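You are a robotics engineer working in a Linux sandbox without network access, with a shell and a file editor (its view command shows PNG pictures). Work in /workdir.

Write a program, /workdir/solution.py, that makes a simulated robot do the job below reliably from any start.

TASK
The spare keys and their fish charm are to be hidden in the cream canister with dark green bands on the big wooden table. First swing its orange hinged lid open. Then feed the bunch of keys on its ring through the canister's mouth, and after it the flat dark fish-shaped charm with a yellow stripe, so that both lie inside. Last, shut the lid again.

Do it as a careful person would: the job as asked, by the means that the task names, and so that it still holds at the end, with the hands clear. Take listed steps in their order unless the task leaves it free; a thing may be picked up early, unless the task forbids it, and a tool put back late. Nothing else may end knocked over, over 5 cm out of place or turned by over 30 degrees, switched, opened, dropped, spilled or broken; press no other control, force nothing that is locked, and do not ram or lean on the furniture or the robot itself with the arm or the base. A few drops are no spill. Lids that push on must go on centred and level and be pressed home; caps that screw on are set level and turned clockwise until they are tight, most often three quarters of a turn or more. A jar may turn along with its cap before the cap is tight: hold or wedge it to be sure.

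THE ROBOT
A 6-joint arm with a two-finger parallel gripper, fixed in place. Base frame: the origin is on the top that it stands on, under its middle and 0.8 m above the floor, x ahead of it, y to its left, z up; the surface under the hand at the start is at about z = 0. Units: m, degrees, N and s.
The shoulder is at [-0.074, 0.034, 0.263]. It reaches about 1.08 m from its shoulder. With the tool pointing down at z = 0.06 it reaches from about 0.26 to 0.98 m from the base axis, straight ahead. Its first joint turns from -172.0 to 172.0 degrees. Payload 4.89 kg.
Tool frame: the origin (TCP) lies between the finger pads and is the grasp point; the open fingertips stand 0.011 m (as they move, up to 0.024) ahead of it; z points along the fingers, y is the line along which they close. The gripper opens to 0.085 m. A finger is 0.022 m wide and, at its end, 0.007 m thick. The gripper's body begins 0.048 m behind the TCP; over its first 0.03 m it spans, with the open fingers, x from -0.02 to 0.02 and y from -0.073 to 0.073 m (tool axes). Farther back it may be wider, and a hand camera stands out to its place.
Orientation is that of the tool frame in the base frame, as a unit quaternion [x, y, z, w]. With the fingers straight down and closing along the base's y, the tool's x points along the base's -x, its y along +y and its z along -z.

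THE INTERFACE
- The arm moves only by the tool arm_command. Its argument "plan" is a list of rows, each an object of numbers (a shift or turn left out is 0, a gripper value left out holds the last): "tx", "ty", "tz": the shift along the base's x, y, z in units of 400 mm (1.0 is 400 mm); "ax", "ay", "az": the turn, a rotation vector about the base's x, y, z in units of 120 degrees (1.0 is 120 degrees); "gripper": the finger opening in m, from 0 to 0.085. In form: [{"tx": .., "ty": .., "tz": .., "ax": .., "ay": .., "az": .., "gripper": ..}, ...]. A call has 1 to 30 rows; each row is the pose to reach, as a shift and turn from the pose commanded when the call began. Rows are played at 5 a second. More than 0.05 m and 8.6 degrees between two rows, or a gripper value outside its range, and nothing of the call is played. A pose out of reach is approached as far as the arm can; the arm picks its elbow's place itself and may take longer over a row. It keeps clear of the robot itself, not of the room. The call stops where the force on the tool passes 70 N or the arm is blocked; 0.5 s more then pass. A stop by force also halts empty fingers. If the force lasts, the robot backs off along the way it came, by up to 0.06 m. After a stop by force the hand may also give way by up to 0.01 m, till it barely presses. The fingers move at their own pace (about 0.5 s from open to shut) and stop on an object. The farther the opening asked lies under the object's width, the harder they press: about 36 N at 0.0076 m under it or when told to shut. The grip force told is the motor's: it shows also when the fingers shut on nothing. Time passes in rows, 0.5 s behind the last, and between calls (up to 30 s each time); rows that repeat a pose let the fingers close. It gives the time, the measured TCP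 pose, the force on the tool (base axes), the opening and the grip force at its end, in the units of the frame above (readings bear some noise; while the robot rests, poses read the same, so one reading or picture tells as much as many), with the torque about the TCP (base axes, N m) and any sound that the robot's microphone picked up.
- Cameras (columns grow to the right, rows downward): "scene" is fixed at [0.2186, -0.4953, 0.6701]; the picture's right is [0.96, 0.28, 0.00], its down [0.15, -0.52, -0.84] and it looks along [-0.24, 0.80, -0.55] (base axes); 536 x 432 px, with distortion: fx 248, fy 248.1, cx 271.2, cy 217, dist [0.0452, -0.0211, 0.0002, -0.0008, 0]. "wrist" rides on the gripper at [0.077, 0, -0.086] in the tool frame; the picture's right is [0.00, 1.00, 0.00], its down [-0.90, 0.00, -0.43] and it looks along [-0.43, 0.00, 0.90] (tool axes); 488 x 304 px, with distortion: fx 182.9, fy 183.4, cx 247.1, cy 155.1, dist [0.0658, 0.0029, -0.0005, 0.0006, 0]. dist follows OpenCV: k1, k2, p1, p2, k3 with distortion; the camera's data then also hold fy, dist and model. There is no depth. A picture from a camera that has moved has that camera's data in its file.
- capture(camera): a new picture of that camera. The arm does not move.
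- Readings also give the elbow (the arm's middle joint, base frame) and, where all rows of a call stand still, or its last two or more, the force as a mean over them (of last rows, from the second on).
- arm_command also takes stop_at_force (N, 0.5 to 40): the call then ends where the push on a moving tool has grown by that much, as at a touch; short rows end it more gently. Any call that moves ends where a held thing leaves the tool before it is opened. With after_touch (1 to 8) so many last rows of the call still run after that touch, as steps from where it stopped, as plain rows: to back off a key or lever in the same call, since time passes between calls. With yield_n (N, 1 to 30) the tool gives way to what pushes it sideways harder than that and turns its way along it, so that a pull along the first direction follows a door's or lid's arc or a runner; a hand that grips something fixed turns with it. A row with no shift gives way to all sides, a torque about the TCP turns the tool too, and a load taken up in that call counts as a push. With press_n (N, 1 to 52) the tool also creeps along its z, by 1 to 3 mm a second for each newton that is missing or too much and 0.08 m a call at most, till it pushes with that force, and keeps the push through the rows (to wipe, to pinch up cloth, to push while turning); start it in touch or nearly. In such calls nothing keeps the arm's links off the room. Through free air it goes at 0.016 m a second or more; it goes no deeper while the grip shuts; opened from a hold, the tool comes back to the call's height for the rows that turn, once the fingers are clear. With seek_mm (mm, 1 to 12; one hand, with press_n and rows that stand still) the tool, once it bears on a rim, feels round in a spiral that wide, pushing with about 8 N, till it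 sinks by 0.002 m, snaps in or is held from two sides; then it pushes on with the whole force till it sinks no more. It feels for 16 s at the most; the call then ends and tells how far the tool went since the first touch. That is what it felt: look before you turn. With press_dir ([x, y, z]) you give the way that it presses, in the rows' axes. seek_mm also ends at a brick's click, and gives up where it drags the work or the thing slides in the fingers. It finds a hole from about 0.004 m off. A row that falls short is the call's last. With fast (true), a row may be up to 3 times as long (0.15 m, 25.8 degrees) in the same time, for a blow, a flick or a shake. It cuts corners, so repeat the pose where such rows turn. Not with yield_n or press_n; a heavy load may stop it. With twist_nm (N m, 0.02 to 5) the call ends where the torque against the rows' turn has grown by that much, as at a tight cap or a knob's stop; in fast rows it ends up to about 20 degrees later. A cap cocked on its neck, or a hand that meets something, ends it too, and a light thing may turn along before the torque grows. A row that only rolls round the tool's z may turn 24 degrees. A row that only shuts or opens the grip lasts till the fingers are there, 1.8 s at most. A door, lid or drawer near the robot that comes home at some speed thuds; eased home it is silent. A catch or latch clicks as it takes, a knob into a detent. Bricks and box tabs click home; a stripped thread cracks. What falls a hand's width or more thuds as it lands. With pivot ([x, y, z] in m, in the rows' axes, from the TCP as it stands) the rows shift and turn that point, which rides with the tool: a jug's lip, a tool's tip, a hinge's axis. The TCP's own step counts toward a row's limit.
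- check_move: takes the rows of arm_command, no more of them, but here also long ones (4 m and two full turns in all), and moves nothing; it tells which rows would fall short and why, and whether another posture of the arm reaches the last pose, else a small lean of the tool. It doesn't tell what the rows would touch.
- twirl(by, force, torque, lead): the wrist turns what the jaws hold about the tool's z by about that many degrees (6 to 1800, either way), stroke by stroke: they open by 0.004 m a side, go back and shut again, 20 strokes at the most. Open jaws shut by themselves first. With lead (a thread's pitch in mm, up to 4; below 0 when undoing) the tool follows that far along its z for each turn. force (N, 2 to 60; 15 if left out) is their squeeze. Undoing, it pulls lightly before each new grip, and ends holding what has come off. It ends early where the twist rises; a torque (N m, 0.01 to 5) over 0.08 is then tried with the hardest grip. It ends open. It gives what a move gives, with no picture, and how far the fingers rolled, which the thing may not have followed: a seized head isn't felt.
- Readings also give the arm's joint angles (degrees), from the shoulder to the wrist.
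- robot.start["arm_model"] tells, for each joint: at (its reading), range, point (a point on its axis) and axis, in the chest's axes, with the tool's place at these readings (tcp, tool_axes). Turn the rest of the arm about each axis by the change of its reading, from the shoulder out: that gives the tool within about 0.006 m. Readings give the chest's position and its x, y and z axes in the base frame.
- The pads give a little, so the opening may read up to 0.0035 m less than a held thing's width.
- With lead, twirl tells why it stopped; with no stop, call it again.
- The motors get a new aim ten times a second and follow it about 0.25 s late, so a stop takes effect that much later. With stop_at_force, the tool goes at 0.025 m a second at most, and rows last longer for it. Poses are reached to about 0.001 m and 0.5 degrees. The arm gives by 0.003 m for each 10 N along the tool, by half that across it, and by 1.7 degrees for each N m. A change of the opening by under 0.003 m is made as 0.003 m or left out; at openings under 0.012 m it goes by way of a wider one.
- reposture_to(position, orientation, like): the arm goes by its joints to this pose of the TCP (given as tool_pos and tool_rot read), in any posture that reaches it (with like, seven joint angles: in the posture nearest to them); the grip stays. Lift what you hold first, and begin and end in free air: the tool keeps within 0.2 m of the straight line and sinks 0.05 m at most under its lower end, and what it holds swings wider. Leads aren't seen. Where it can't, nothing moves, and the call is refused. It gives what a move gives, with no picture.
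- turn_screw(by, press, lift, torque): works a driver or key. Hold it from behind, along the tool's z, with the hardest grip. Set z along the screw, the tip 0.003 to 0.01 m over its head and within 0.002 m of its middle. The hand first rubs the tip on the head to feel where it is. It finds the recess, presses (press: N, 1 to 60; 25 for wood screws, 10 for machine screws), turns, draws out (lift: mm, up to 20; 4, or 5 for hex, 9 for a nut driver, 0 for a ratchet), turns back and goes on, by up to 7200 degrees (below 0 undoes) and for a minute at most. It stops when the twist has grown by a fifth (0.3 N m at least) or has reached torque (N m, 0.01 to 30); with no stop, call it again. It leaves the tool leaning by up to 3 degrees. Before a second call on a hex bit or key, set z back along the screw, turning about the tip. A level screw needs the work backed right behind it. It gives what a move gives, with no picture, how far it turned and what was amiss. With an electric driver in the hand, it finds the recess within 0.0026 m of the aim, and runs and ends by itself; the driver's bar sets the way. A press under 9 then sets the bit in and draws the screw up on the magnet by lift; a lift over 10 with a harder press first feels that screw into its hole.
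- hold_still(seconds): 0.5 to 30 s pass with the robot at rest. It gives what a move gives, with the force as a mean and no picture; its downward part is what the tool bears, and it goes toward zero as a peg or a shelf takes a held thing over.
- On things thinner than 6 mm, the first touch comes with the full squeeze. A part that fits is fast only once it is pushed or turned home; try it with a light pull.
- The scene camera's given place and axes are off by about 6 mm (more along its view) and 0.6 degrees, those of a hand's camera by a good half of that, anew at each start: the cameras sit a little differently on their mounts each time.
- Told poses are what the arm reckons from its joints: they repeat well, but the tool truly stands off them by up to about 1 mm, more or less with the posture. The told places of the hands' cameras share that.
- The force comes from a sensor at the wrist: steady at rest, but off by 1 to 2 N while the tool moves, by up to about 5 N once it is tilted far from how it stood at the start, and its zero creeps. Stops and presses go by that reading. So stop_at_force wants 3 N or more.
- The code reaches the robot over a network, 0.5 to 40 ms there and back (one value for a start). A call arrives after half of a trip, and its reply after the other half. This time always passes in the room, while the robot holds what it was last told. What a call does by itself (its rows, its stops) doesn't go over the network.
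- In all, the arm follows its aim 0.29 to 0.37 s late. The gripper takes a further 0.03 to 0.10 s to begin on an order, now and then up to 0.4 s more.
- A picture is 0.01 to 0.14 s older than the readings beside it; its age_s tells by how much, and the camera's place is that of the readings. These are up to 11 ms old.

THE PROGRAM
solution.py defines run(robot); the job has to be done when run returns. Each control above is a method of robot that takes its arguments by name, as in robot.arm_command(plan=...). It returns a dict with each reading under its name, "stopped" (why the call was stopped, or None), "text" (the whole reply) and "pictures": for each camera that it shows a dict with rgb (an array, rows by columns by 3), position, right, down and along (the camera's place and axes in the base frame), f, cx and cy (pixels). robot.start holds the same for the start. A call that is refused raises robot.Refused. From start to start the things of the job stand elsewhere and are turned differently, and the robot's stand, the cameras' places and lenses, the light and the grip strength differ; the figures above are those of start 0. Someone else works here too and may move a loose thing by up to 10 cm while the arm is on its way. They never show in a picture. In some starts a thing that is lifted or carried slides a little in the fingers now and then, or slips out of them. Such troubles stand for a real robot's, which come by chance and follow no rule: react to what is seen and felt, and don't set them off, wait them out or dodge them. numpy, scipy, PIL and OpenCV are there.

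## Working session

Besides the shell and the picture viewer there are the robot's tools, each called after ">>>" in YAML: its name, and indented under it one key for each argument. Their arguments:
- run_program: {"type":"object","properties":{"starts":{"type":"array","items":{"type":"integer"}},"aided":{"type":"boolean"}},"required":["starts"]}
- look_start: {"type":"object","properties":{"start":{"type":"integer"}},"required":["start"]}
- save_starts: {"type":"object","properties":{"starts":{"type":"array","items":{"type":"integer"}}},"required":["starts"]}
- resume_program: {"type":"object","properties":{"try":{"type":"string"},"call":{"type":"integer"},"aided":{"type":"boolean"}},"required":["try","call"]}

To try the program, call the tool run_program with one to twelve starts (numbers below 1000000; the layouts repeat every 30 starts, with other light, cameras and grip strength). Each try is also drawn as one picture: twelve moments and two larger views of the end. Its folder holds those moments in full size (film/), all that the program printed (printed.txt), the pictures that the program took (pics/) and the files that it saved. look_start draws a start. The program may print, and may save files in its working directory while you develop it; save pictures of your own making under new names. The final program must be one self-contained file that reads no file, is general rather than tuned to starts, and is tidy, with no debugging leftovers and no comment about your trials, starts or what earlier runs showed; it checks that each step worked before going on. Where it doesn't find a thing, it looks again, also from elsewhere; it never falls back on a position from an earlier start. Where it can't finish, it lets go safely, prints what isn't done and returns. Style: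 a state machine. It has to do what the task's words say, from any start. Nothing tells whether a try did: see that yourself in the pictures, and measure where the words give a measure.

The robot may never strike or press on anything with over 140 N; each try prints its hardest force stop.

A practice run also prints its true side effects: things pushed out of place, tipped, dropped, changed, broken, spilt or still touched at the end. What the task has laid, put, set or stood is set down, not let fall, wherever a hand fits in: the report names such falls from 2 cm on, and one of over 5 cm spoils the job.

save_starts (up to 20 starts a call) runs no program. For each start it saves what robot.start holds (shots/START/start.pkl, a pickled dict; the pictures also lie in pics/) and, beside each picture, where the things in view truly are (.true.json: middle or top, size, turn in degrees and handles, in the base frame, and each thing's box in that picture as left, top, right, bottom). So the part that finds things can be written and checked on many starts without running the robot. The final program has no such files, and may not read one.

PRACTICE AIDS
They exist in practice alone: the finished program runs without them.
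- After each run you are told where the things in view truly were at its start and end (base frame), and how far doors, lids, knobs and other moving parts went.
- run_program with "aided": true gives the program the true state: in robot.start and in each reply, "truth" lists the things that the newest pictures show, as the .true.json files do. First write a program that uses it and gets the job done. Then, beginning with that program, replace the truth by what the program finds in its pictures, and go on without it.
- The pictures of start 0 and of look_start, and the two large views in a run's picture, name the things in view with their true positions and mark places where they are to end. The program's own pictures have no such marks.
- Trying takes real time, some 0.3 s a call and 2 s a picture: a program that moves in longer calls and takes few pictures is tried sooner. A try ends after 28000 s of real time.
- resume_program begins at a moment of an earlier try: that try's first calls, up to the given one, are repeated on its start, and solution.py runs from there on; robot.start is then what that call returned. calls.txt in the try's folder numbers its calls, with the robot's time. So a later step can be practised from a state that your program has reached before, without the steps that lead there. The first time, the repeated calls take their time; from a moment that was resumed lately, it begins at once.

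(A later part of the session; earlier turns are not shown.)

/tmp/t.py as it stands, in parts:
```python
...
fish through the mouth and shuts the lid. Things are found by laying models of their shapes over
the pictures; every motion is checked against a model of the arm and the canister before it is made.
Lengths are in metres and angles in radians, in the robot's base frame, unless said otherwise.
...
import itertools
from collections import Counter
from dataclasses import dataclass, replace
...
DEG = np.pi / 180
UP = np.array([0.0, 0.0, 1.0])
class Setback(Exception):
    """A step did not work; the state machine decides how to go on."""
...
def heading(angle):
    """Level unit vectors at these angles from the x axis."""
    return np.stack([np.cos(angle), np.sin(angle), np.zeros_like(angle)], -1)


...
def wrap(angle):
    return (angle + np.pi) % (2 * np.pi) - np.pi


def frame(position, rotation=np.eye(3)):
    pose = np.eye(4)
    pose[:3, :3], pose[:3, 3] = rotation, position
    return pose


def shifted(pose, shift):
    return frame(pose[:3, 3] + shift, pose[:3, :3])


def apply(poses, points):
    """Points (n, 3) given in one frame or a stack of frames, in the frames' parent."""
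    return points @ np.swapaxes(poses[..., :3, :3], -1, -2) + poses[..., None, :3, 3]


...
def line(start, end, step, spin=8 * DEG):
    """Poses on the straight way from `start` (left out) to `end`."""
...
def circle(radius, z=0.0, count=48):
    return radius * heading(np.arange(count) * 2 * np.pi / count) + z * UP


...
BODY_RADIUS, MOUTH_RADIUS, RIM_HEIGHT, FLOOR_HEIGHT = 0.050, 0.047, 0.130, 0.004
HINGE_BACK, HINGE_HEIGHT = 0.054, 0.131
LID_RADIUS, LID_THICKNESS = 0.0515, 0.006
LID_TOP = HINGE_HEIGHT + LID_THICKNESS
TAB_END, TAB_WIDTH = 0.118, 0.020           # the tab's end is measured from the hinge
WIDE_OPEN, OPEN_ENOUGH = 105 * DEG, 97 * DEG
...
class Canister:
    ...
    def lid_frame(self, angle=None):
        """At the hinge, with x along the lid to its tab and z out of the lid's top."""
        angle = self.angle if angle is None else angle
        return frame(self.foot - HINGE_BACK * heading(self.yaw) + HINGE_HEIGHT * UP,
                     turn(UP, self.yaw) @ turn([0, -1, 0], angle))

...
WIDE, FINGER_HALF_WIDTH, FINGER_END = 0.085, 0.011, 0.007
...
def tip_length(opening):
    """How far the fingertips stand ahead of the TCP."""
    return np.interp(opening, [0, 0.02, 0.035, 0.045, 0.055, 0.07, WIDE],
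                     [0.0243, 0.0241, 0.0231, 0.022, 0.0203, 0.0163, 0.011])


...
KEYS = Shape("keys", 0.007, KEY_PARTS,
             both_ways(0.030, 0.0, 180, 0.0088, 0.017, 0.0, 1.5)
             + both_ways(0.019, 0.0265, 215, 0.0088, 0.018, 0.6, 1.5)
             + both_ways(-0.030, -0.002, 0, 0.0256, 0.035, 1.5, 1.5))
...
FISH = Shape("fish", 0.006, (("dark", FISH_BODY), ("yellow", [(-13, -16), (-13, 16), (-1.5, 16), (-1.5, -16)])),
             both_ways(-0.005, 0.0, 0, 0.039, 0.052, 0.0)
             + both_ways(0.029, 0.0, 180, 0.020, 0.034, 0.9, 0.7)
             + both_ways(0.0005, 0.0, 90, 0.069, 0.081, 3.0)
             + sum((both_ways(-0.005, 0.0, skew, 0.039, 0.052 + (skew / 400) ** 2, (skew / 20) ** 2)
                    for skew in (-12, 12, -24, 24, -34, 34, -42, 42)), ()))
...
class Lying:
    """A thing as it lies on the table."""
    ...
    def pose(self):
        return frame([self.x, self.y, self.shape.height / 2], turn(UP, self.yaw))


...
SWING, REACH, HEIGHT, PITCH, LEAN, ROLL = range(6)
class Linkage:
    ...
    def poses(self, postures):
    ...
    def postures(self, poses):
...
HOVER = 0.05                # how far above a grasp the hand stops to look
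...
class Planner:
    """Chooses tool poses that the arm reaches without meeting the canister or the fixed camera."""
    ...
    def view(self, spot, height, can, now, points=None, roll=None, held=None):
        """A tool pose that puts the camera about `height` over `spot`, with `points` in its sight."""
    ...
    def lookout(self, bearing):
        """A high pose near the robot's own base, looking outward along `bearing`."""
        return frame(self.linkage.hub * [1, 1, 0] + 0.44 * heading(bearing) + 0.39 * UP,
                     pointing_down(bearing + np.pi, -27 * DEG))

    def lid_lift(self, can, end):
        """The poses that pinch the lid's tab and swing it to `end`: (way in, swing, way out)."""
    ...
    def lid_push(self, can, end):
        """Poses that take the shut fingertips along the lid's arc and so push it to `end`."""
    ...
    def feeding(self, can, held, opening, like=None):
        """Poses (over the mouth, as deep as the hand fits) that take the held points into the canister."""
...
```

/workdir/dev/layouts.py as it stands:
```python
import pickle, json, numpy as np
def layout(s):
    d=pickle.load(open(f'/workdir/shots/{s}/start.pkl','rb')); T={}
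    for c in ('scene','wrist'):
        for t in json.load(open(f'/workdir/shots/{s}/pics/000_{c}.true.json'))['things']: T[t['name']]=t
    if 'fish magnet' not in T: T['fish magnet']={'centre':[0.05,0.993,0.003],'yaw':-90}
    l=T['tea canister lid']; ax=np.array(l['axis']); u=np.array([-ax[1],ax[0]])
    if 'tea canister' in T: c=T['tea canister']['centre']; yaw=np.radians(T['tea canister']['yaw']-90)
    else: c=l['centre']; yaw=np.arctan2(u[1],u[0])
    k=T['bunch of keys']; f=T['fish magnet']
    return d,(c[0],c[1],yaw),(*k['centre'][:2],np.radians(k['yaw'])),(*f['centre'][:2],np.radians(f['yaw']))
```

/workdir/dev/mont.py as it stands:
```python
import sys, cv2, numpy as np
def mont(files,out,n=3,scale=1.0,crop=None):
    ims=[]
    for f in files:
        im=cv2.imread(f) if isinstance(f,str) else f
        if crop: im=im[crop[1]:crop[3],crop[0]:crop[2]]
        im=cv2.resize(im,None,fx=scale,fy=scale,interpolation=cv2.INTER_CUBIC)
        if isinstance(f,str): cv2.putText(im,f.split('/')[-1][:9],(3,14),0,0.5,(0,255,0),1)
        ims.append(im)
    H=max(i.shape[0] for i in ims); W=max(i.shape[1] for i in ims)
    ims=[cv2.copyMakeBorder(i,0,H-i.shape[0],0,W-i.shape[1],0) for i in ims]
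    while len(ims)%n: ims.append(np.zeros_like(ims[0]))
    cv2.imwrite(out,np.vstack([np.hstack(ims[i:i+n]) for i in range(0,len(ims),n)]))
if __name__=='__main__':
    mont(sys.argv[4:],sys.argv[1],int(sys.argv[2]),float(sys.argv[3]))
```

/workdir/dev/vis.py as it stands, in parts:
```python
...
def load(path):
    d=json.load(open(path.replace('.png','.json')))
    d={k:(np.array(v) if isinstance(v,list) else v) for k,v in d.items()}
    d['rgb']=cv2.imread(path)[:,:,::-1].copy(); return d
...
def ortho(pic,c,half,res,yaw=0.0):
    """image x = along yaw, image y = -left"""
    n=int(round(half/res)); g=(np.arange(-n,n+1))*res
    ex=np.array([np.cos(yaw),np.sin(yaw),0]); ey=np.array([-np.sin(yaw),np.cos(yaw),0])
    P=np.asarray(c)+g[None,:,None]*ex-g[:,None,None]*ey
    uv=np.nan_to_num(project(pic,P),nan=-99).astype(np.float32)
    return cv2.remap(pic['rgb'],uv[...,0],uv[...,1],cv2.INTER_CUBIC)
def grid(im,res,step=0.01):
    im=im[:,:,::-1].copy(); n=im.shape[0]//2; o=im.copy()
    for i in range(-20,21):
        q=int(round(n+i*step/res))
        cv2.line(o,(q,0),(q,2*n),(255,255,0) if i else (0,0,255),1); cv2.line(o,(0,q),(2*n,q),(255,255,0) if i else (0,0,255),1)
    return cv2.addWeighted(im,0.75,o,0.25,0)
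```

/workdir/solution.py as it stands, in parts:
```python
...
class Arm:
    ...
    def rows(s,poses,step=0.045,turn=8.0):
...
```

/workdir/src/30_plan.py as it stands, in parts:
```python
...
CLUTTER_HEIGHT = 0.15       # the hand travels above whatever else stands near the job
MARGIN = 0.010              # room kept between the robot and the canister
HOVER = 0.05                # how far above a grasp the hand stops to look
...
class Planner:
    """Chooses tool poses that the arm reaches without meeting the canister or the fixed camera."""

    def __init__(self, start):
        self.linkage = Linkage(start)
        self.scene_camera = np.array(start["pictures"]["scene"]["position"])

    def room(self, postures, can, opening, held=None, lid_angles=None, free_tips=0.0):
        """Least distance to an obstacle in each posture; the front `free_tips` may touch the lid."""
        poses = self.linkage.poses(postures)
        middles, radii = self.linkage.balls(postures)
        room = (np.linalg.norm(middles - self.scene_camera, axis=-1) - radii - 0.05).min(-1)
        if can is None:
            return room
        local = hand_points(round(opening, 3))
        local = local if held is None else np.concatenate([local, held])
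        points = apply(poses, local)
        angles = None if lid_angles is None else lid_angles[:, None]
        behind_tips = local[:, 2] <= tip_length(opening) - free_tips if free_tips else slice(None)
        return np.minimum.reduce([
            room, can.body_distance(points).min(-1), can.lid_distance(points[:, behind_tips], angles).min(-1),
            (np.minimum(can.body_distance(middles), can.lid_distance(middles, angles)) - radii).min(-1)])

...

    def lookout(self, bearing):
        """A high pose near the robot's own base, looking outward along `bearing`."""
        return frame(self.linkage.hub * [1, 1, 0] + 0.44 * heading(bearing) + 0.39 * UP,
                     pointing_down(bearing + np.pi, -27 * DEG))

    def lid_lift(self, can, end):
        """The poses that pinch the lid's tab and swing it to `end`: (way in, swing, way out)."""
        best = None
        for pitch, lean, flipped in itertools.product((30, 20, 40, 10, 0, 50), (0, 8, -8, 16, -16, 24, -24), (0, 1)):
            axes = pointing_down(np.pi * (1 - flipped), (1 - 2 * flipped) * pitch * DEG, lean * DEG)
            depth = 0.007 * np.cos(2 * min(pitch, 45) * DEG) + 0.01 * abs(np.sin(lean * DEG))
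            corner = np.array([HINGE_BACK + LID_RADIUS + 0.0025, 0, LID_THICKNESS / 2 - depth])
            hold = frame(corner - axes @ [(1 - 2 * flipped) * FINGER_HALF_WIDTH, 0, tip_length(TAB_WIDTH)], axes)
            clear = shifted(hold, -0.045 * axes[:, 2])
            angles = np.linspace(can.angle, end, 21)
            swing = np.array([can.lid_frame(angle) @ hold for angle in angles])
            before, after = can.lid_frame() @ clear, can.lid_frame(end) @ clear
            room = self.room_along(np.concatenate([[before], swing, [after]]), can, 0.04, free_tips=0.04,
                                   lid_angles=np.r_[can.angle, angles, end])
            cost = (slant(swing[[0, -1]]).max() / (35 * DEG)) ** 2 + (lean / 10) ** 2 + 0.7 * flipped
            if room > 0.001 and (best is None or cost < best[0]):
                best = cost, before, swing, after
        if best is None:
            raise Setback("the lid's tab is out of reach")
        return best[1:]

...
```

```bash
cd /workdir; cat > src/40_picture.py <<'E'
# ------------------------------------------------------------------------------------ pictures

class Picture:
    """A camera's picture with its place; `tool` and `opening` are given for the hand's camera."""

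    def __init__(self, shot, tool=None, opening=WIDE):
        self.shot, self.tool, self.opening = shot, tool, opening
        self.rgb = np.asarray(shot["rgb"])
        self.axes = np.array([shot["right"], shot["down"], shot["along"]], float)
        self.eye = np.array(shot["position"], float)

    def correct(self, mount_error):
        """Allow for how far the hand's camera sits from its told place (tool axes)."""
        self.eye = np.array(self.shot["position"]) + self.tool[:3, :3] @ mount_error
        return self

    def project(self, points):
        """Pixel positions; points behind the camera or far off its axis land outside the picture."""
        x, y, depth = np.moveaxis((points - self.eye) @ self.axes.T, -1, 0)
        depth = np.maximum(depth, 1e-6)
        x, y = x / depth, y / depth
        k1, k2, p1, p2, k3 = self.shot["dist"]
        square = np.minimum(x * x + y * y, 4.0)
        gain = 1 + square * (k1 + square * (k2 + square * k3))
        column = self.shot["cx"] + self.shot["f"] * (x * gain + 2 * p1 * x * y + p2 * (square + 2 * x * x))
        row = self.shot["cy"] + self.shot["fy"] * (y * gain + 2 * p2 * x * y + p1 * (square + 2 * y * y))
        return np.where(square[..., None] < 4.0, np.stack([column, row], -1), -1000.0).astype(np.float32)


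E
cat > src/60_arm.py <<'E'
# ------------------------------------------------------------------------------------- the arm

SHIFT_UNIT, TURN_UNIT, ROWS_PER_CALL = 0.4, 120 * DEG, 20
TOUCH_FORCE = 4.0


class Arm:
    """The robot's controls in terms of tool poses."""

    def __init__(self, robot):
        self.robot = robot
        self.note(robot.start)

    def note(self, reply):
        self.pose = frame(reply["tool_pos"], Rotation.from_quat(reply["tool_rot"]).as_matrix())
        self.opening = reply["opening"]
        return reply

    def row(self, pose):
        shift = (pose[:3, 3] - self.pose[:3, 3]) / SHIFT_UNIT
        twist = Rotation.from_matrix(pose[:3, :3] @ self.pose[:3, :3].T).as_rotvec() / TURN_UNIT
        return dict(zip(("tx", "ty", "tz", "ax", "ay", "az"), map(float, (*shift, *twist))))

    def command(self, rows, **options):
        try:
            return self.note(self.robot.arm_command(plan=rows, **options))["stopped"]
        except self.robot.Refused as refusal:
            raise Setback(f"a move was refused: {refusal}") from None

    def follow(self, poses, opening=None, touch=None):
        """Go through the poses. With `touch` (N), stop at a touch and tell whether there was one."""
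        fingers = {} if opening is None else {"gripper": float(opening)}
        options = {} if touch is None else {"stop_at_force": touch}
        for part in np.array_split(poses, -(-len(poses) // ROWS_PER_CALL)):
            stopped = self.command([{**self.row(pose), **fingers} for pose in part], **options)
            if stopped and touch:
                return True
            if stopped:
                raise Setback(f"a move was stopped: {stopped}")
            if np.linalg.norm(self.pose[:3, 3] - part[-1, :3, 3]) > 0.008:
                raise Setback("the arm fell short of its aim")
        return False

    def go(self, goal, step=0.02, **options):
        return self.follow(line(self.pose, goal, step), **options)

    def rise(self, height):
        self.go(shifted(self.pose, height * UP))

    def set_fingers(self, opening):
        self.command([{"gripper": float(opening)}] * 2)

    def photograph(self):
        reply = self.note(self.robot.capture(camera="wrist"))
        return Picture(reply["pictures"]["wrist"], self.pose, self.opening)


E
cat > src/70_job.py <<'E'
# ------------------------------------------------------------------------------------- the job

class State(Enum):
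    FIND_CANISTER = auto()
    MEASURE_CANISTER = auto()
    FIND_THING = auto()
    LIFT_LID = auto()
    PUSH_LID_OPEN = auto()
    CHECK_LID = auto()
    PICK = auto()
    SET_ASIDE = auto()
    FEED = auto()
    CHECK_INSIDE = auto()
    SHUT_LID = auto()
    DONE = auto()


MOST_VISITS = 14            # of any one state
AWKWARD = 2.4               # the cost from which a grasp is worth making room for
TAB_SWING, SHUT_ENOUGH = 60 * DEG, 2.5 * DEG
RELEASE = 0.009             # how much the fingers open to let go


@dataclass(frozen=True, eq=False)
class Held:
    thing: Lying            # as it lay when it was pinched
    pose: np.ndarray        # of the tool at that moment
    width: float

    @property
    def points(self):
        return apply(np.linalg.inv(self.pose) @ self.thing.pose, self.thing.shape.outline)


class Job:
    """Each state does one step and notes what came of it; `decide` picks the next from these notes."""

    def __init__(self, robot):
        self.arm = Arm(robot)
        self.planner = Planner(robot.start)
        shots = robot.start["pictures"]
        self.start_pictures = [Picture(shots["wrist"], self.arm.pose, self.arm.opening), Picture(shots["scene"])]
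        self.pictures = []          # taken since anything was last seen to move
        self.mount_error = np.zeros(3)
        self.can = None
        self.measured = False
        self.lid_checked = True
        self.waiting = [KEYS, FISH]
        self.lying = {}
        self.target = None
        self.held = None
        self.let_go = False
        self.set_aside_count = Counter()
        self.missed = Counter()
        self.visits = Counter()

    def run(self):
        state = State.FIND_CANISTER
        while state is not State.DONE and self.visits[state] < MOST_VISITS:
            self.visits[state] += 1
            try:
                getattr(self, state.name.lower())()
            except Setback as setback:
                print(f"{state.name}: {setback}")
            state = self.decide()
        self.finish(state)

    def decide(self):
        if self.can is None:
            return State.FIND_CANISTER
        if not self.measured:
            return State.MEASURE_CANISTER
        if self.held is not None:
            feedable = self.can.angle > OPEN_ENOUGH and self.held.thing.shape is self.waiting[0]
            return State.FEED if feedable else State.SET_ASIDE
        if not self.lid_checked:
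            return State.CHECK_LID
        if self.let_go:
            return State.CHECK_INSIDE
        if not self.waiting:
            return State.DONE if self.can.angle < SHUT_ENOUGH else State.SHUT_LID
        lid_open = self.can.angle > OPEN_ENOUGH
        for self.target in self.waiting[:1] if self.can.angle > SHUT_ENOUGH else self.waiting:
            if self.target not in self.lying:
                return State.FIND_THING
            if self.can.angle < SHUT_ENOUGH and self.gains_by_shut_lid(AWKWARD):
                return State.PICK
        if not lid_open:
            return State.LIFT_LID if self.can.angle < 35 * DEG else State.PUSH_LID_OPEN
        return State.SHUT_LID if self.gains_by_shut_lid(np.inf) else State.PICK

    def gains_by_shut_lid(self, limit):
        """Whether the open lid makes the target's grasp cost `limit` or more, and the shut lid does not."""
        def cost(angle):
            grasps = self.planner.grasps(self.lying[self.target], replace(self.can, angle=angle))
            return grasps[0].cost if grasps else np.inf

        when_open = cost(max(self.can.angle, WIDE_OPEN))
        return when_open >= limit and self.set_aside_count[self.target] < 3 and cost(0.0) < when_open - 1.5

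    # ---- moving and looking

    def travel(self, goal, opening=None):
        held = None if self.held is None else self.held.points
        width = self.arm.opening if opening is None else opening
        route = self.planner.route(self.arm.pose, goal, self.can, width, held, 0.04 if held is None else 0.025)
        if route is None:
            raise Setback("no free way to the next place")
        self.arm.follow(route[1:] if len(route) > 1 else route, opening)

    def look(self):
        self.pictures.append(self.arm.photograph().correct(self.mount_error))
        return self.pictures[-1]

    def look_at(self, spot, height, points=None, roll=None):
        self.travel(self.planner.view(spot, height, self.can, self.arm.pose, points, roll))
        return self.look()

    def bearing(self, point):
        x, y = point[:2] - self.planner.linkage.hub[:2]
        return np.arctan2(y, x)

    # ---- the canister

    def find_canister(self):
        here = self.bearing(self.arm.pose[:3, 3])
        hints = [self.bearing(can.foot) for can in map(spot_canister, self.start_pictures) if can]
        sweep = sorted(np.arange(-110, 111, 44) * DEG, key=lambda bearing: abs(bearing - here))
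        self.start_pictures = []
        self.travel(self.planner.lookout(here), 0.0)
        for bearing in hints[:1] + sweep:
            self.travel(self.planner.lookout(bearing))
            self.can = spot_canister(self.look())
            if self.can:
                return
        raise Setback("the canister is not to be seen")

    def measure_canister(self):
        """Look at the shut lid from two opposite sides, which also shows how the camera sits."""
        can, self.can = self.can, None
        top = can.foot + LID_TOP * UP
        roll = np.copysign(np.pi / 2, self.planner.linkage.postures(self.arm.pose)[ROLL])
        self.can = can
        pictures = [self.look_at(top, 0.17, top + circle(0.07, count=12), side * roll) for side in (1, -1)]
        found = measure_shut_canister(pictures, can)
        if found is None:
            self.can = None
            raise Setback("that was not the canister")
        self.can, self.mount_error = found
        self.measured = True
        for picture in self.pictures:
            picture.correct(self.mount_error)

    def check_lid(self):
        top = self.can.foot + RIM_HEIGHT * UP
        tab = apply(self.can.lid_frame(), np.array([[TAB_END, 0, 0], [HINGE_BACK, LID_RADIUS, 0], [HINGE_BACK, -LID_RADIUS, 0]]))
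        points = np.concatenate([top + circle(0.055, count=8), tab])
        picture = self.look_at(top + 0.02 * heading(self.can.yaw), 0.17 if self.can.angle < 20 * DEG else 0.22, points)
        self.update_canister(picture)
        self.lid_checked = True

    def update_canister(self, picture):
        """Fit the canister anew; tell whether it stands as it was thought to."""
        seen = fit_canister(picture, self.can)
        if seen is None:
            self.lid_checked = False
            raise Setback("the canister is not where it was")
        same = np.linalg.norm(seen.foot - self.can.foot) < 0.002 and abs(seen.angle - self.can.angle) < 4 * DEG
        self.can = seen
        return same

    def lift_lid(self):
        before, swing, after = self.planner.lid_lift(self.can, TAB_SWING)
        self.travel(before, 0.04)
        if not self.update_canister(self.look()):
            return
        self.lid_checked = False
        try:
            if self.arm.go(swing[0], 0.005, touch=TOUCH_FORCE):
                raise Setback("a finger met the lid")
            self.arm.set_fingers(TAB_WIDTH - 0.003)
            if abs(self.arm.opening - TAB_WIDTH) > 0.002:
                raise Setback("the fingers missed the tab")
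            self.arm.follow(swing[1:])
            self.can = replace(self.can, angle=TAB_SWING)
            self.lid_checked = abs(self.arm.opening - TAB_WIDTH) < 0.002
        finally:
            self.arm.set_fingers(0.04)
            self.arm.go(shifted(self.arm.pose, -0.045 * self.arm.pose[:3, 2]))

    def push_lid_open(self):
        path = self.planner.lid_push(self.can, WIDE_OPEN)
        self.travel(path[0], 0.0)
        self.lid_checked = False
        self.can = replace(self.can, angle=WIDE_OPEN)
        try:
            self.arm.go(path[1])
            self.arm.follow(path[2:], touch=6.0)
        finally:
            self.arm.go(shifted(self.arm.pose, 0.03 * heading(self.can.yaw) + 0.01 * UP))

    def shut_lid(self):
        path = self.planner.lid_push(self.can, 6 * DEG)
        self.travel(path[0], 0.0)
        self.lid_checked = False
        self.can = replace(self.can, angle=0.0)
        try:
            self.arm.go(path[1])
            if not self.arm.follow(path[2:], touch=8.0):
                self.arm.go(shifted(self.arm.pose, -0.016 * UP), 0.001, touch=5.0)
        finally:
            self.arm.rise(0.03)

    # ---- the keys and the fish

    def find_thing(self):
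        """Search the pictures at hand, then the table round the canister."""
        outward = heading(self.bearing(self.can.foot))
        spots = [self.can.foot + ahead * outward + aside * np.cross(UP, outward) for ahead, aside in SURVEY]
        fresh = (self.look_at(spot, 0.32, spot + circle(0.12, count=8)) for spot in spots)
        for picture in itertools.chain(self.pictures[::-1], fresh):
            thing = find(self.target, picture, self.can, self.can.foot, 0.5)
            if thing:
                self.lying[self.target] = thing
                return
        self.pictures.clear()
        raise Setback(f"the {self.target.name} cannot be found")

    def locate(self, picture, radius):
        """The target as this picture shows it, near where it was last seen."""
        last = self.lying.pop(self.target)
        thing = find(self.target, picture, self.can, last.pose[:3, 3], radius)
        if thing is None:
            self.pictures = [picture]
            raise Setback(f"the {self.target.name} is not where it was")
        self.lying[self.target] = thing
        return thing

    def pick(self):
        thing = self.lying[self.target]
        spot = thing.pose[:3, 3]
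        thing = self.locate(self.look_at(spot, 0.21, spot + circle(0.05, count=8)), 0.13)
        grasps = self.planner.grasps(thing, self.can)
        if not grasps:
            raise Setback(f"there is no room to take the {self.target.name}")
        grasp = min(grasps, key=lambda grasp: grasp.cost + 0.4 * self.missed[grasp.grip])
        self.travel(shifted(grasp.pose, HOVER * UP), grasp.grip.opening)
        seen = self.locate(self.look(), 0.13)
        grasp = self.planner.grasp(seen, self.can, grasp.grip, grasp.tilt)
        if grasp is None or np.hypot(seen.x - thing.x, seen.y - thing.y) > 0.012 or abs(wrap(seen.yaw - thing.yaw)) > 15 * DEG:
            raise Setback(f"the {self.target.name} has moved")
        self.pinch(seen, grasp)

    def pinch(self, thing, grasp):
        """Feel for the table with the open fingers, shut them just above it and lift."""
        grip = grasp.grip
        growth = (tip_length(grip.width) - tip_length(grip.opening)) * np.cos(grasp.tilt)
        on_table = shifted(grasp.pose, -growth * UP)
        self.arm.go(shifted(on_table, 0.035 * UP))
        self.missed[grip] += 1
        try:
            touched = (self.arm.go(shifted(on_table, 0.009 * UP), 0.004, touch=TOUCH_FORCE)
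                       or self.arm.go(shifted(on_table, -0.005 * UP), 0.001, touch=TOUCH_FORCE))
            high = self.arm.pose[2, 3] - on_table[2, 3]
            if not touched or high > 0.0028:
                raise Setback("the fingers did not come down on the table")
            self.arm.go(shifted(grasp.pose, (high + 0.0006) * UP))
            self.arm.set_fingers(0.0)
            if not grip.width - 0.004 < self.arm.opening < grip.opening - 0.002:
                raise Setback(f"the fingers missed the {thing.shape.name}")
        except Setback:
            self.arm.go(shifted(self.arm.pose, 0.002 * UP), opening=grip.opening)
            self.arm.rise(HOVER)
            raise
        self.missed[grip] -= 1
        self.held = Held(thing, self.arm.pose, self.arm.opening)
        self.pictures.clear()
        with self.carrying():
            self.arm.go(shifted(self.arm.pose, HOVER * UP), 0.01)

    @contextmanager
    def carrying(self):
        """Notice it when the held thing leaves the fingers."""
        try:
            yield
        finally:
            if self.held is not None and self.arm.opening < 0.004:
                shape, self.held = self.held.thing.shape, None
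                self.lying.pop(shape, None)
                self.pictures.clear()
                self.lid_checked = False
                self.let_go = self.can.angle > OPEN_ENOUGH and shape is self.waiting[0]
                print(f"The {shape.name} slipped out of the fingers.")

    def set_aside(self):
        pass

    def feed(self):
        held = self.held
        opening = held.width + RELEASE
        over = None
        with self.carrying():
            for _ in range(3):
                over, deep = self.planner.feeding(self.can, held.points, opening, over)
                self.travel(over)
                if self.update_canister(self.look()):
                    break
            else:
                raise Setback("the canister does not stand still")
            over, deep = self.planner.feeding(self.can, held.points, opening, over)
            self.arm.go(over)
            self.arm.go(deep, 0.004, touch=3.0)
            if apply(self.arm.pose, held.points)[:, 2].mean() > RIM_HEIGHT - 0.012:
                self.arm.go(over)
                raise Setback(f"the {held.thing.shape.name} caught on the rim")
            self.held = None
        self.lying.pop(held.thing.shape)
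        self.let_go = True
        self.arm.set_fingers(opening)
        self.arm.go(over)

    def check_inside(self):
        shape = self.waiting[0]
        floor = self.can.foot + FLOOR_HEIGHT * UP
        picture = self.look_at(self.can.foot + RIM_HEIGHT * UP, 0.17)
        self.let_go = False
        if lies_inside(shape, picture, self.can):
            self.waiting.pop(0)

    def finish(self, state):
        if state is not State.DONE:
            print("Not done:", state.name)
        self.arm.rise(0.03)


SURVEY = [(-0.2, 0), (0.16, 0), (-0.36, 0), (0, -0.16), (0, 0.16), (-0.22, -0.18), (-0.22, 0.18), (0.25, -0.12), (0.25, 0.12)]


def run(robot):
    Job(robot).run()
E
sed -i 's/^from collections import Counter$/from collections import Counter\nfrom contextlib import contextmanager/' src/00_head.py
cat > dev/log.py <<'E'


# ================= DEV: logging
import pickle, time as _time
np.set_printoptions(precision=4, suppress=True, linewidth=200)
_LOG = {"pics": [], "state": None, "truth": {}, "n": 0}
def _truth_of(reply):
    T = {}
    for t in reply.get("truth") or []:
        T.setdefault(t["name"], t)
    return T
_photo = Arm.photograph
def _photograph(self):
    reply = self.note(self.robot.capture(camera="wrist")); _LOG["n"] += 1
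    p = Picture(reply["pictures"]["wrist"], self.pose, self.opening)
    p.truth = _truth_of(reply); _LOG["truth"].update(p.truth)
    _LOG["pics"].append(dict(n=_LOG["n"], state=_LOG["state"], tool=self.pose, opening=self.opening, truth=reply.get("truth"), known=dict(_LOG["truth"])))
    pickle.dump(_LOG["pics"], open("log.pkl", "wb"))
    print("   pic", _LOG["n"], "eye", p.eye, {k[-6:]: (t["centre"], t.get("yaw", t.get("now")), t.get("tilt")) for k, t in p.truth.items() if k in ("tea canister", "tea canister lid", "bunch of keys", "fish magnet")})
    return p
Arm.photograph = _photograph
def _command(self, rows, **options):
    before = self.pose
    try:
        reply = self.note(self.robot.arm_command(plan=rows, **options)); _LOG["n"] += 1
    except self.robot.Refused as refusal:
        print("REFUSED", refusal)
        raise Setback(f"a move was refused: {refusal}") from None
    aim = before[:3, 3] + 0.4 * np.array([rows[-1].get(k, 0) for k in ("tx", "ty", "tz")])
    snd = [l for l in reply["text"].split("\n") if "sound" in l or "heard" in l]
    print("   %3d t%.1f rows %d" % (_LOG["n"], reply["t"], len(rows)), options or "", "p", self.pose[:3, 3], "err", np.round(1000 * (self.pose[:3, 3] - aim), 1), "F", reply["contact_force"], "op", reply["opening"], (reply["stopped"] or "")[:50], snd or "")
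    return reply["stopped"]
Arm.command = _command
def _wrap(name):
    f = getattr(Job, name)
    def g(self):
        _LOG["state"] = name
        print("==", name, self.target.name if self.target else "", self.can, "cpu %.1f" % _time.process_time())
        return f(self)
    setattr(Job, name, g)
for _s in State:
    if hasattr(Job, _s.name.lower()): _wrap(_s.name.lower())
_init = Job.__init__
def _init2(self, robot):
    _init(self, robot)
    for p in self.start_pictures: p.truth = _truth_of(robot.start)
    _LOG["truth"].update(_truth_of(robot.start))
Job.__init__ = _init2
E
cat > dev/truth.py <<'E'


# ================= DEV: truth in place of sight
def _can(picture):
    T = dict(_LOG["truth"]); T.update(picture.truth)
    l = T["tea canister lid"]; ax = np.array(l["axis"]); u = np.array([-ax[1], ax[0]]); u /= np.linalg.norm(u)
    if "tea canister" in T:
        c = T["tea canister"]["centre"]; yaw = np.radians(T["tea canister"]["yaw"] - 90)
    else:
        c = np.array(l["pivot"][:2]) + 0.054 * u; yaw = np.arctan2(u[1], u[0])
    return Canister(float(c[0]), float(c[1]), float(yaw), float(np.radians(max(l["now"], 0))))
def spot_canister(picture):
    return _can(picture) if "tea canister lid" in picture.truth else None
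def measure_shut_canister(pictures, can):
    return _can(pictures[-1]), np.zeros(3)
def fit_canister(picture, can):
    return _can(picture)
_NAMES = {"keys": "bunch of keys", "fish": "fish magnet"}
def find(shape, picture, can, around, radius):
    t = picture.truth.get(_NAMES[shape.name])
    if t is None or np.linalg.norm(np.array(t["centre"][:2]) - around[:2]) > radius or np.hypot(t["centre"][0] - can.x, t["centre"][1] - can.y) < 0.05:
        return None
    return Lying(shape, t["centre"][0], t["centre"][1], np.radians(t["yaw"]))
def lies_inside(shape, picture, can):
    t = picture.truth.get(_NAMES[shape.name])
    return t is None or np.hypot(t["centre"][0] - can.x, t["centre"][1] - can.y) < 0.05
E
cat > dev/build.sh <<'E'
#!/bin/bash
# usage: build.sh [log] [truth] ...
cd /workdir; cat src/[0-9]*.py > /tmp/t.py; cp /tmp/t.py solution.py
for x in "$@"; do cat dev/$x.py >> solution.py; done
python3 -m py_compile solution.py && wc -l solution.py
E
chmod +x dev/build.sh; dev/build.sh log truth
```

```text
1104 solution.py
```

>>> run_program:
  starts: [0]
  aided: true

```text
start 0: the program crashed; ended at 16 s after 15 calls; force stops 0; side effects: none; picture: runs/012_start0/film.png
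truly, at the start (base frame, m): tea canister lid middle [0.426, 0.492, 0.134], turned to -0.0 degrees (shut 0.0, open 110.0); bunch of keys middle [0.409, 0.317, 0.003], turned 67.0 degrees; tea canister middle [0.426, 0.491, 0.065], turned 156.0 degrees; fish magnet middle [0.667, 0.596, 0.003], turned -135.0 degrees; walnut cracker lever middle [-0.126, 0.79, 0.213], turned to 98.0 degrees (shut 0.0, open 100.0); pomegranate middle [0.079, 0.459, 0.034], turned 81.0 degrees; pomegranate press lever middle [-0.359, 0.458, 0.403], turned to 98.0 degrees (shut 0.0, open 100.0); pomegranate middle [0.018, 0.396, 0.034], turned 2.0 degrees; pomegranate middle [0.142, 0.395, 0.034], turned -66.0 degrees
truly, at the end (base frame, m): tea canister lid middle [0.426, 0.492, 0.134], turned to -0.0 degrees (shut 0.0, open 110.0); bunch of keys middle [0.409, 0.317, 0.003], turned 67.0 degrees; tea canister middle [0.426, 0.491, 0.065], turned 156.0 degrees; fish magnet middle [0.667, 0.596, 0.003], turned -135.0 degrees; pomegranate middle [0.079, 0.459, 0.034], turned 81.0 degrees; pomegranate middle [0.018, 0.396, 0.034], turned 2.0 degrees; pomegranate middle [0.142, 0.395, 0.034], turned -66.0 degrees; pomegranate middle [0.08, 0.334, 0.035], turned 5.0 degrees; walnut cracker lever middle [-0.126, 0.79, 0.213], turned to 98.0 degrees (shut 0.0, open 100.0); walnut middle [0.251, 0.527, 0.015], turned 58.0 degrees; walnut middle [0.282, 0.495, 0.016], turned -142.0 degrees
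truly, parts that move: tea canister lid turns from 0 (shut) to 110 (open) degrees: -0 at the start, -0 to -0 on the way, -0 at the end; walnut cracker lever turns from 0 (shut) to 100 (open) degrees: 98 at the start, 98 to 98 on the way, 98 at the end; pomegranate press lever turns from 0 (shut) to 100 (open) degrees: 98 at the start, 98 to 98 on the way, 98 at the end
.9, 0.9, 0.0] op 0.0  
FIND_CANISTER: the arm fell short of its aim
== find_canister  None cpu 0.6
     7 t9.1 rows 5  p [0.0612 0.4657 0.3999] err [ 0.1 25.5  9.9] F [0.9, 0.8, -0.3] op 0.0  
FIND_CANISTER: the arm fell short of its aim
== find_canister  None cpu 0.6
     8 t10.0 rows 5  p [0.0612 0.4657 0.3998] err [ 0.1 25.5  9.8] F [0.7, 1.0, 0.0] op 0.0  
FIND_CANISTER: the arm fell short of its aim
== find_canister  None cpu 0.6
     9 t10.8 rows 5  p [0.0612 0.4657 0.3998] err [ 0.1 25.5  9.8] F [0.7, 0.8, -0.1] op 0.0  
FIND_CANISTER: the arm fell short of its aim
== find_canister  None cpu 0.6
    10 t11.6 rows 5  p [0.0612 0.4657 0.3998] err [ 0.1 25.5  9.8] F [0.9, 1.3, -0.3] op 0.0  
FIND_CANISTER: the arm fell short of its aim
== find_canister  None cpu 0.6
    11 t12.5 rows 5  p [0.0612 0.4657 0.3998] err [ 0.1 25.5  9.8] F [1.1, 0.9, 0.1] op 0.0  
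FIND_CANISTER: the arm fell short of its aim
== find_canister  None cpu 0.6
    12 t13.3 rows 5  p [0.0612 0.4657 0.3998] err [ 0.1 25.5  9.8] F [0.9, 1.0, 0.4] op 0.0  
FIND_CANISTER: the arm fell short of its aim
== find_canister  None cpu 0.7
    13 t14.2 rows 5  p [0.0612 0.4657 0.3998] err [ 0.1 25.5  9.8] F [0.8, 1.1, 0.2] op 0.0  
FIND_CANISTER: the arm fell short of its aim
== find_canister  None cpu 0.7
    14 t15.0 rows 5  p [0.0612 0.4657 0.3998] err [ 0.1 25.5  9.8] F [0.7, 0.7, -0.1] op 0.0  
FIND_CANISTER: the arm fell short of its aim
Not done: FIND_CANISTER
    15 t15.8 rows 2  p [0.0612 0.4659 0.4015] err [  0.    0.2 -28.3] F [0.9, 0.6, -0.1] op 0.0  
Traceback (most recent call last):
  File "solution.py", line 1030, in run
    Job(robot).run()
    ~~~~~~~~~~~~~~^^
  File "solution.py", line 756, in run
    self.finish(state)
    ~~~~~~~~~~~^^^^^^^
  File "solution.py", line 1023, in finish
    self.arm.rise(0.03)
    ~~~~~~~~~~~~~^^^^^^
  File "solution.py", line 681, in rise
    self.go(shifted(self.pose, height * UP))
    ~~~~~~~^^^^^^^^^^^^^^^^^^^^^^^^^^^^^^^^^
  File "solution.py", line 678, in go
    return self.follow(line(self.pose, goal, step), **options)
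           ~~~~~~~~~~~^^^^^^^^^^^^^^^^^^^^^^^^^^^^^^^^^^^^^^^^
  File "solution.py", line 674, in follow
    raise Setback("the arm fell short of its aim")
<run_path>.Setback: the arm fell short of its aim
```

```bash
cd /workdir; head -12 runs/012_start0/printed.txt; cat > /tmp/a.py <<'E'
import sys,time; sys.path[:0]=['/workdir/dev','/tmp']
from layouts import layout
from t import *
np.set_printoptions(precision=3,suppress=True,linewidth=170)
d,c,k,f=layout(0); P=Planner(d); L=P.linkage
print([j for j in d['arm_model']['range']])
for pose in (P.lookout(90*DEG), frame([0.0612,0.4657,0.3998],P.lookout(90*DEG)[:3,:3]), frame(d['tool_pos'],Rotation.from_quat(d['tool_rot']).as_matrix())):
    q=L.postures(pose); print(q, np.hypot(q[1],q[2]), np.degrees(np.arctan2(q[2],q[1])))
    span=np.hypot(q[1],q[2]); bend=(L.upper_arm**2+span**2-L.forearm**2)/(2*L.upper_arm*span)
    rise=np.arctan2(q[2],q[1])+np.arccos(bend); el=np.pi-np.arccos((L.upper_arm**2+L.forearm**2-span**2)/(2*L.upper_arm*L.forearm))
    print('upper arm rise',rise/DEG,'elbow',el/DEG,'fore',(rise-el)/DEG)
E
python3 /tmp/a.py
```

```text
== find_canister  None cpu 0.5
     1 t4.1 rows 19  p [0.0612 0.4657 0.3999] err [ 4.  25.5  9.9] F [0.6, 1.1, 0.1] op 0.0  
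FIND_CANISTER: the arm fell short of its aim
== find_canister  None cpu 0.6
     2 t4.9 rows 5  p [0.0612 0.4657 0.3998] err [ 0.1 25.5  9.8] F [0.8, 0.6, -0.2] op 0.0  
FIND_CANISTER: the arm fell short of its aim
== find_canister  None cpu 0.6
     3 t5.8 rows 5  p [0.0612 0.4657 0.3998] err [ 0.1 25.5  9.8] F [1.3, 0.7, -0.2] op 0.0  
FIND_CANISTER: the arm fell short of its aim
== find_canister  None cpu 0.6
     4 t6.6 rows 5  p [0.0612 0.4657 0.3998] err [ 0.1 25.5  9.8] F [1.0, 0.6, 0.3] op 0.0  
FIND_CANISTER: the arm fell short of its aim
[[-170.0, 170.0], [-95.0, 112.0], [0.0, 0.0], [2.0, 164.0], [-66.0, 273.0], [-170.0, 170.0], [-175.0, 175.0]]
[ 1.153  0.211  0.3    0.436  0.185 -0.377] 0.36699744208364726 54.91040942562971
upper arm rise 113.69593289532379 elbow 126.80735358181364 fore -13.111420686489843
[ 1.181  0.239  0.31   0.44   0.173 -0.351] 0.3911048094085294 52.3539418358649
upper arm rise 109.58406036699398 elbow 122.97593525247086 fore -13.39187488547688
[1.323 0.415 0.423 0.    0.    1.323] 0.5926562532477969 45.51385277247387
upper arm rise 86.85980733592825 elbow 87.09502418078833 fore -0.23521684486007793
```

```bash
cd /workdir; cat > solution.py <<'E'
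import numpy as np
def run(robot):
    for plan in ([dict(ty=-0.1)],[dict(ty=-0.3)],[dict(ty=-0.45)],[dict(ty=-0.3,tz=0.2)],[dict(ty=-0.3,tz=-0.6)],[dict(ty=-0.45,tz=-0.8)],[dict(ty=-0.6,tz=-1.0)]):
        r=robot.check_move(plan=plan); print(plan, r['text'][:700])
E
cat > /tmp/a.py <<'E'
import sys; sys.path[:0]=['/workdir/dev']
from vis import *
from mont import mont
ims=[]
for s in (0,1,9,16,20,23):
    p=load(f'/workdir/shots/{s}/pics/000_scene.png')
    im=ortho(p,[0,0,0.1],0.4,0.002); ims.append(grid(im,0.002,0.1))
mont(ims,'/tmp/m.png',3)
E
python3 /tmp/a.py
```

```text
(no output)
```

>>> run_program:
  starts: [0]
  aided: true

```text
start 0: the program ran to its end; ended at 0 s after 7 calls; force stops 0; side effects: none; picture: runs/013_start0/film.png
truly, at the start (base frame, m): tea canister lid middle [0.426, 0.492, 0.134], turned to -0.0 degrees (shut 0.0, open 110.0); bunch of keys middle [0.409, 0.317, 0.003], turned 67.0 degrees; tea canister middle [0.426, 0.491, 0.065], turned 156.0 degrees; fish magnet middle [0.667, 0.596, 0.003], turned -135.0 degrees; walnut cracker lever middle [-0.126, 0.79, 0.213], turned to 98.0 degrees (shut 0.0, open 100.0); pomegranate middle [0.079, 0.459, 0.034], turned 81.0 degrees; pomegranate press lever middle [-0.359, 0.458, 0.403], turned to 98.0 degrees (shut 0.0, open 100.0); pomegranate middle [0.018, 0.396, 0.034], turned 2.0 degrees; pomegranate middle [0.142, 0.395, 0.034], turned -66.0 degrees
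truly, at the end (base frame, m): tea canister lid middle [0.426, 0.492, 0.134], turned to -0.0 degrees (shut 0.0, open 110.0); bunch of keys middle [0.409, 0.317, 0.003], turned 67.0 degrees; tea canister middle [0.426, 0.491, 0.065], turned 156.0 degrees; fish magnet middle [0.667, 0.596, 0.003], turned -135.0 degrees; walnut cracker lever middle [-0.126, 0.79, 0.213], turned to 98.0 degrees (shut 0.0, open 100.0); pomegranate middle [0.079, 0.459, 0.034], turned 81.0 degrees; pomegranate press lever middle [-0.359, 0.458, 0.403], turned to 98.0 degrees (shut 0.0, open 100.0); pomegranate middle [0.018, 0.396, 0.034], turned 2.0 degrees; pomegranate middle [0.142, 0.395, 0.034], turned -66.0 degrees
truly, parts that move: tea canister lid turns from 0 (shut) to 110 (open) degrees: -0 at the start, -0 to -0 on the way, -0 at the end; walnut cracker lever turns from 0 (shut) to 100 (open) degrees: 98 at the start, 98 to 98 on the way, 98 at the end; pomegranate press lever turns from 0 (shut) to 100 (open) degrees: 98 at the start, 98 to 98 on the way, 98 at the end
[{'ty': -0.1}] every row is in reach
[{'ty': -0.3}] every row is in reach
[{'ty': -0.45}] would fall short: row 1 (row 1: the arm would meet the robot's body; short by 0.048 m and 0.0 degrees; no clear posture reaches the last pose from here; it does with the tool turned by [-15.0, 0.0, 0.0] degrees about the base axes)
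[{'ty': -0.3, 'tz': 0.2}] every row is in reach
[{'ty': -0.3, 'tz': -0.6}] every row is in reach
[{'ty': -0.45, 'tz': -0.8}] every row is in reach
[{'ty': -0.6, 'tz': -1.0}] every row is in reach
```

View /tmp/m.png

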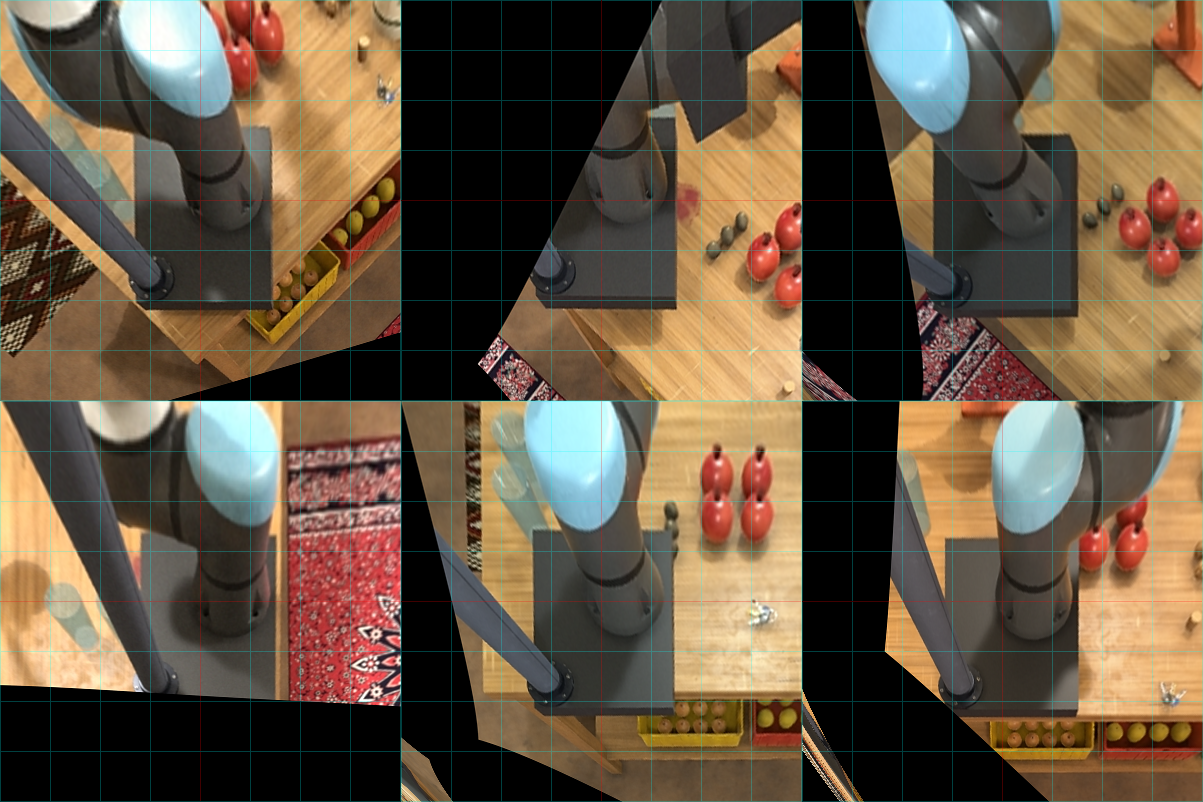

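```bash
cd /workdir; cat > /tmp/a.py <<'E'
import sys,json; sys.path[:0]=['/workdir/dev']
from layouts import layout
import numpy as np
names={}
for s in range(30):
    d,c,k,f=layout(s); T={}
    for cam in ('scene','wrist'):
        for t in json.load(open(f'/workdir/shots/{s}/pics/000_{cam}.true.json'))['things']:
            top=t.get('foot_top_z',[0,t['centre'][2]])[1]
            if top>0.12 and 'tea' not in t['name']: T[t['name']]=(t['centre'],top,t.get('handles'))
    pol=lambda p:(np.hypot(p[0]-0.06,p[1]),np.degrees(np.arctan2(p[1],p[0]-0.06)))
    print(s,'start r%.2f az%.0f z%.2f'%(*pol(d['tool_pos']),d['tool_pos'][2]),'can az %.0f'%pol(c)[1],['%s r%.2f az%.0f top%.2f'%(n[-11:],*pol(v[0]),v[1]) for n,v in T.items() if pol(v[0])[0]<0.8])
E
python3 /tmp/a.py
```

```text
0 start r0.53 az90 z0.44 can az 53 ['press lever r0.62 az132 top0.40']
1 start r0.53 az-63 z0.45 can az -52 []
2 start r0.51 az40 z0.47 can az 46 []
3 start r0.51 az36 z0.46 can az 47 []
4 start r0.50 az108 z0.39 can az 85 []
5 start r0.51 az52 z0.44 can az 93 []
6 start r0.56 az94 z0.43 can az 51 ['acker lever r0.79 az106 top0.21', 'press lever r0.62 az137 top0.40', 'rass pestle r0.73 az76 top0.15']
7 start r0.52 az55 z0.40 can az 90 []
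8 start r0.50 az87 z0.41 can az 53 []
9 start r0.51 az-16 z0.40 can az -42 ['rass pestle r0.64 az-18 top0.15', 'acker lever r0.69 az17 top0.21']
10 start r0.57 az87 z0.44 can az 52 ['acker lever r0.76 az110 top0.21', 'rass pestle r0.68 az78 top0.15']
11 start r0.38 az17 z0.43 can az 56 []
12 start r0.54 az82 z0.39 can az 51 ['rass pestle r0.73 az76 top0.15', 'acker lever r0.79 az106 top0.21']
13 start r0.50 az-2 z0.44 can az 49 []
14 start r0.45 az78 z0.47 can az 48 []
15 start r0.56 az124 z0.42 can az 86 ['rass pestle r0.77 az120 top0.15']
16 start r0.49 az89 z0.38 can az 86 []
17 start r0.53 az99 z0.44 can az 88 []
18 start r0.52 az59 z0.45 can az 40 []
19 start r0.61 az87 z0.39 can az 52 ['rass pestle r0.77 az74 top0.15']
20 start r0.42 az6 z0.38 can az 9 []
21 start r0.55 az47 z0.45 can az 88 []
22 start r0.53 az18 z0.38 can az 54 []
23 start r0.45 az-39 z0.41 can az 2 []
24 start r0.50 az119 z0.46 can az 95 []
25 start r0.48 az96 z0.46 can az 55 ['press lever r0.67 az133 top0.40']
26 start r0.60 az137 z0.40 can az 92 ['rass pestle r0.80 az123 top0.15']
27 start r0.46 az74 z0.38 can az 86 []
28 start r0.48 az23 z0.46 can az 48 []
29 start r0.48 az39 z0.39 can az 44 []
```

```bash
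cd /workdir; python3 - <<'E'
p='src/30_plan.py'; s=open(p).read()
old=s[s.index("    def lookout(self"):s.index("    def lid_lift(")]
new='''    def lookout(self, bearing):
        """A high pose near the robot's own base, looking outward along `bearing`."""
        postures = np.array([[bearing - 11 * DEG, reach, 0.325, 14 * DEG, 0, 0] for reach in np.arange(0.29, 0.5, 0.02)])
        return self.linkage.poses(postures[np.argmax(self.room(postures, None, WIDE) > 2.5 * MARGIN)])

'''
s=s.replace(old,new)
s=s.replace("""        room = (np.linalg.norm(middles - self.scene_camera, axis=-1) - radii - 0.05).min(-1)
""","""        room = (np.minimum(np.linalg.norm(middles - self.scene_camera, axis=-1) - 0.05,
                           np.linalg.norm(middles[..., :2] - MAST_AT, axis=-1) - MAST_RADIUS) - radii).min(-1)
""")
s=s.replace("MARGIN = 0.010 ","MAST_AT, MAST_RADIUS = (-0.097, -0.160), 0.025      # the pole on the robot's own stand\nMARGIN = 0.010 ")
s=s.replace("without meeting the canister or the fixed camera","without meeting the canister, the mast or the fixed camera")
open(p,'w').write(s)
p='src/70_job.py'; s=open(p).read()
old=s[s.index("        here = self.bearing(self.arm.pose"):s.index("    def measure_canister")]
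new='''        here = self.bearing(self.arm.pose[:3, 3])
        hints = [self.bearing(can.foot) for can in map(spot_canister, self.start_pictures) if can]
        self.start_pictures = []
        if hints:
            self.bearings.insert(0, hints[0])
        elif not self.bearings:
            self.bearings = sorted(np.arange(-105, 126, 33) * DEG, key=lambda bearing: abs(bearing - here))
        self.travel(self.planner.lookout(self.bearings.pop(0)), WIDE)
        self.can = spot_canister(self.look())

'''
s=s.replace(old,new)
s=s.replace("        self.mount_error = np.zeros(3)\n","        self.bearings = []          # along which the canister is still to be looked for\n        self.mount_error = np.zeros(3)\n")
open(p,'w').write(s)
E
dev/build.sh log truth
```

```text
1105 solution.py
```

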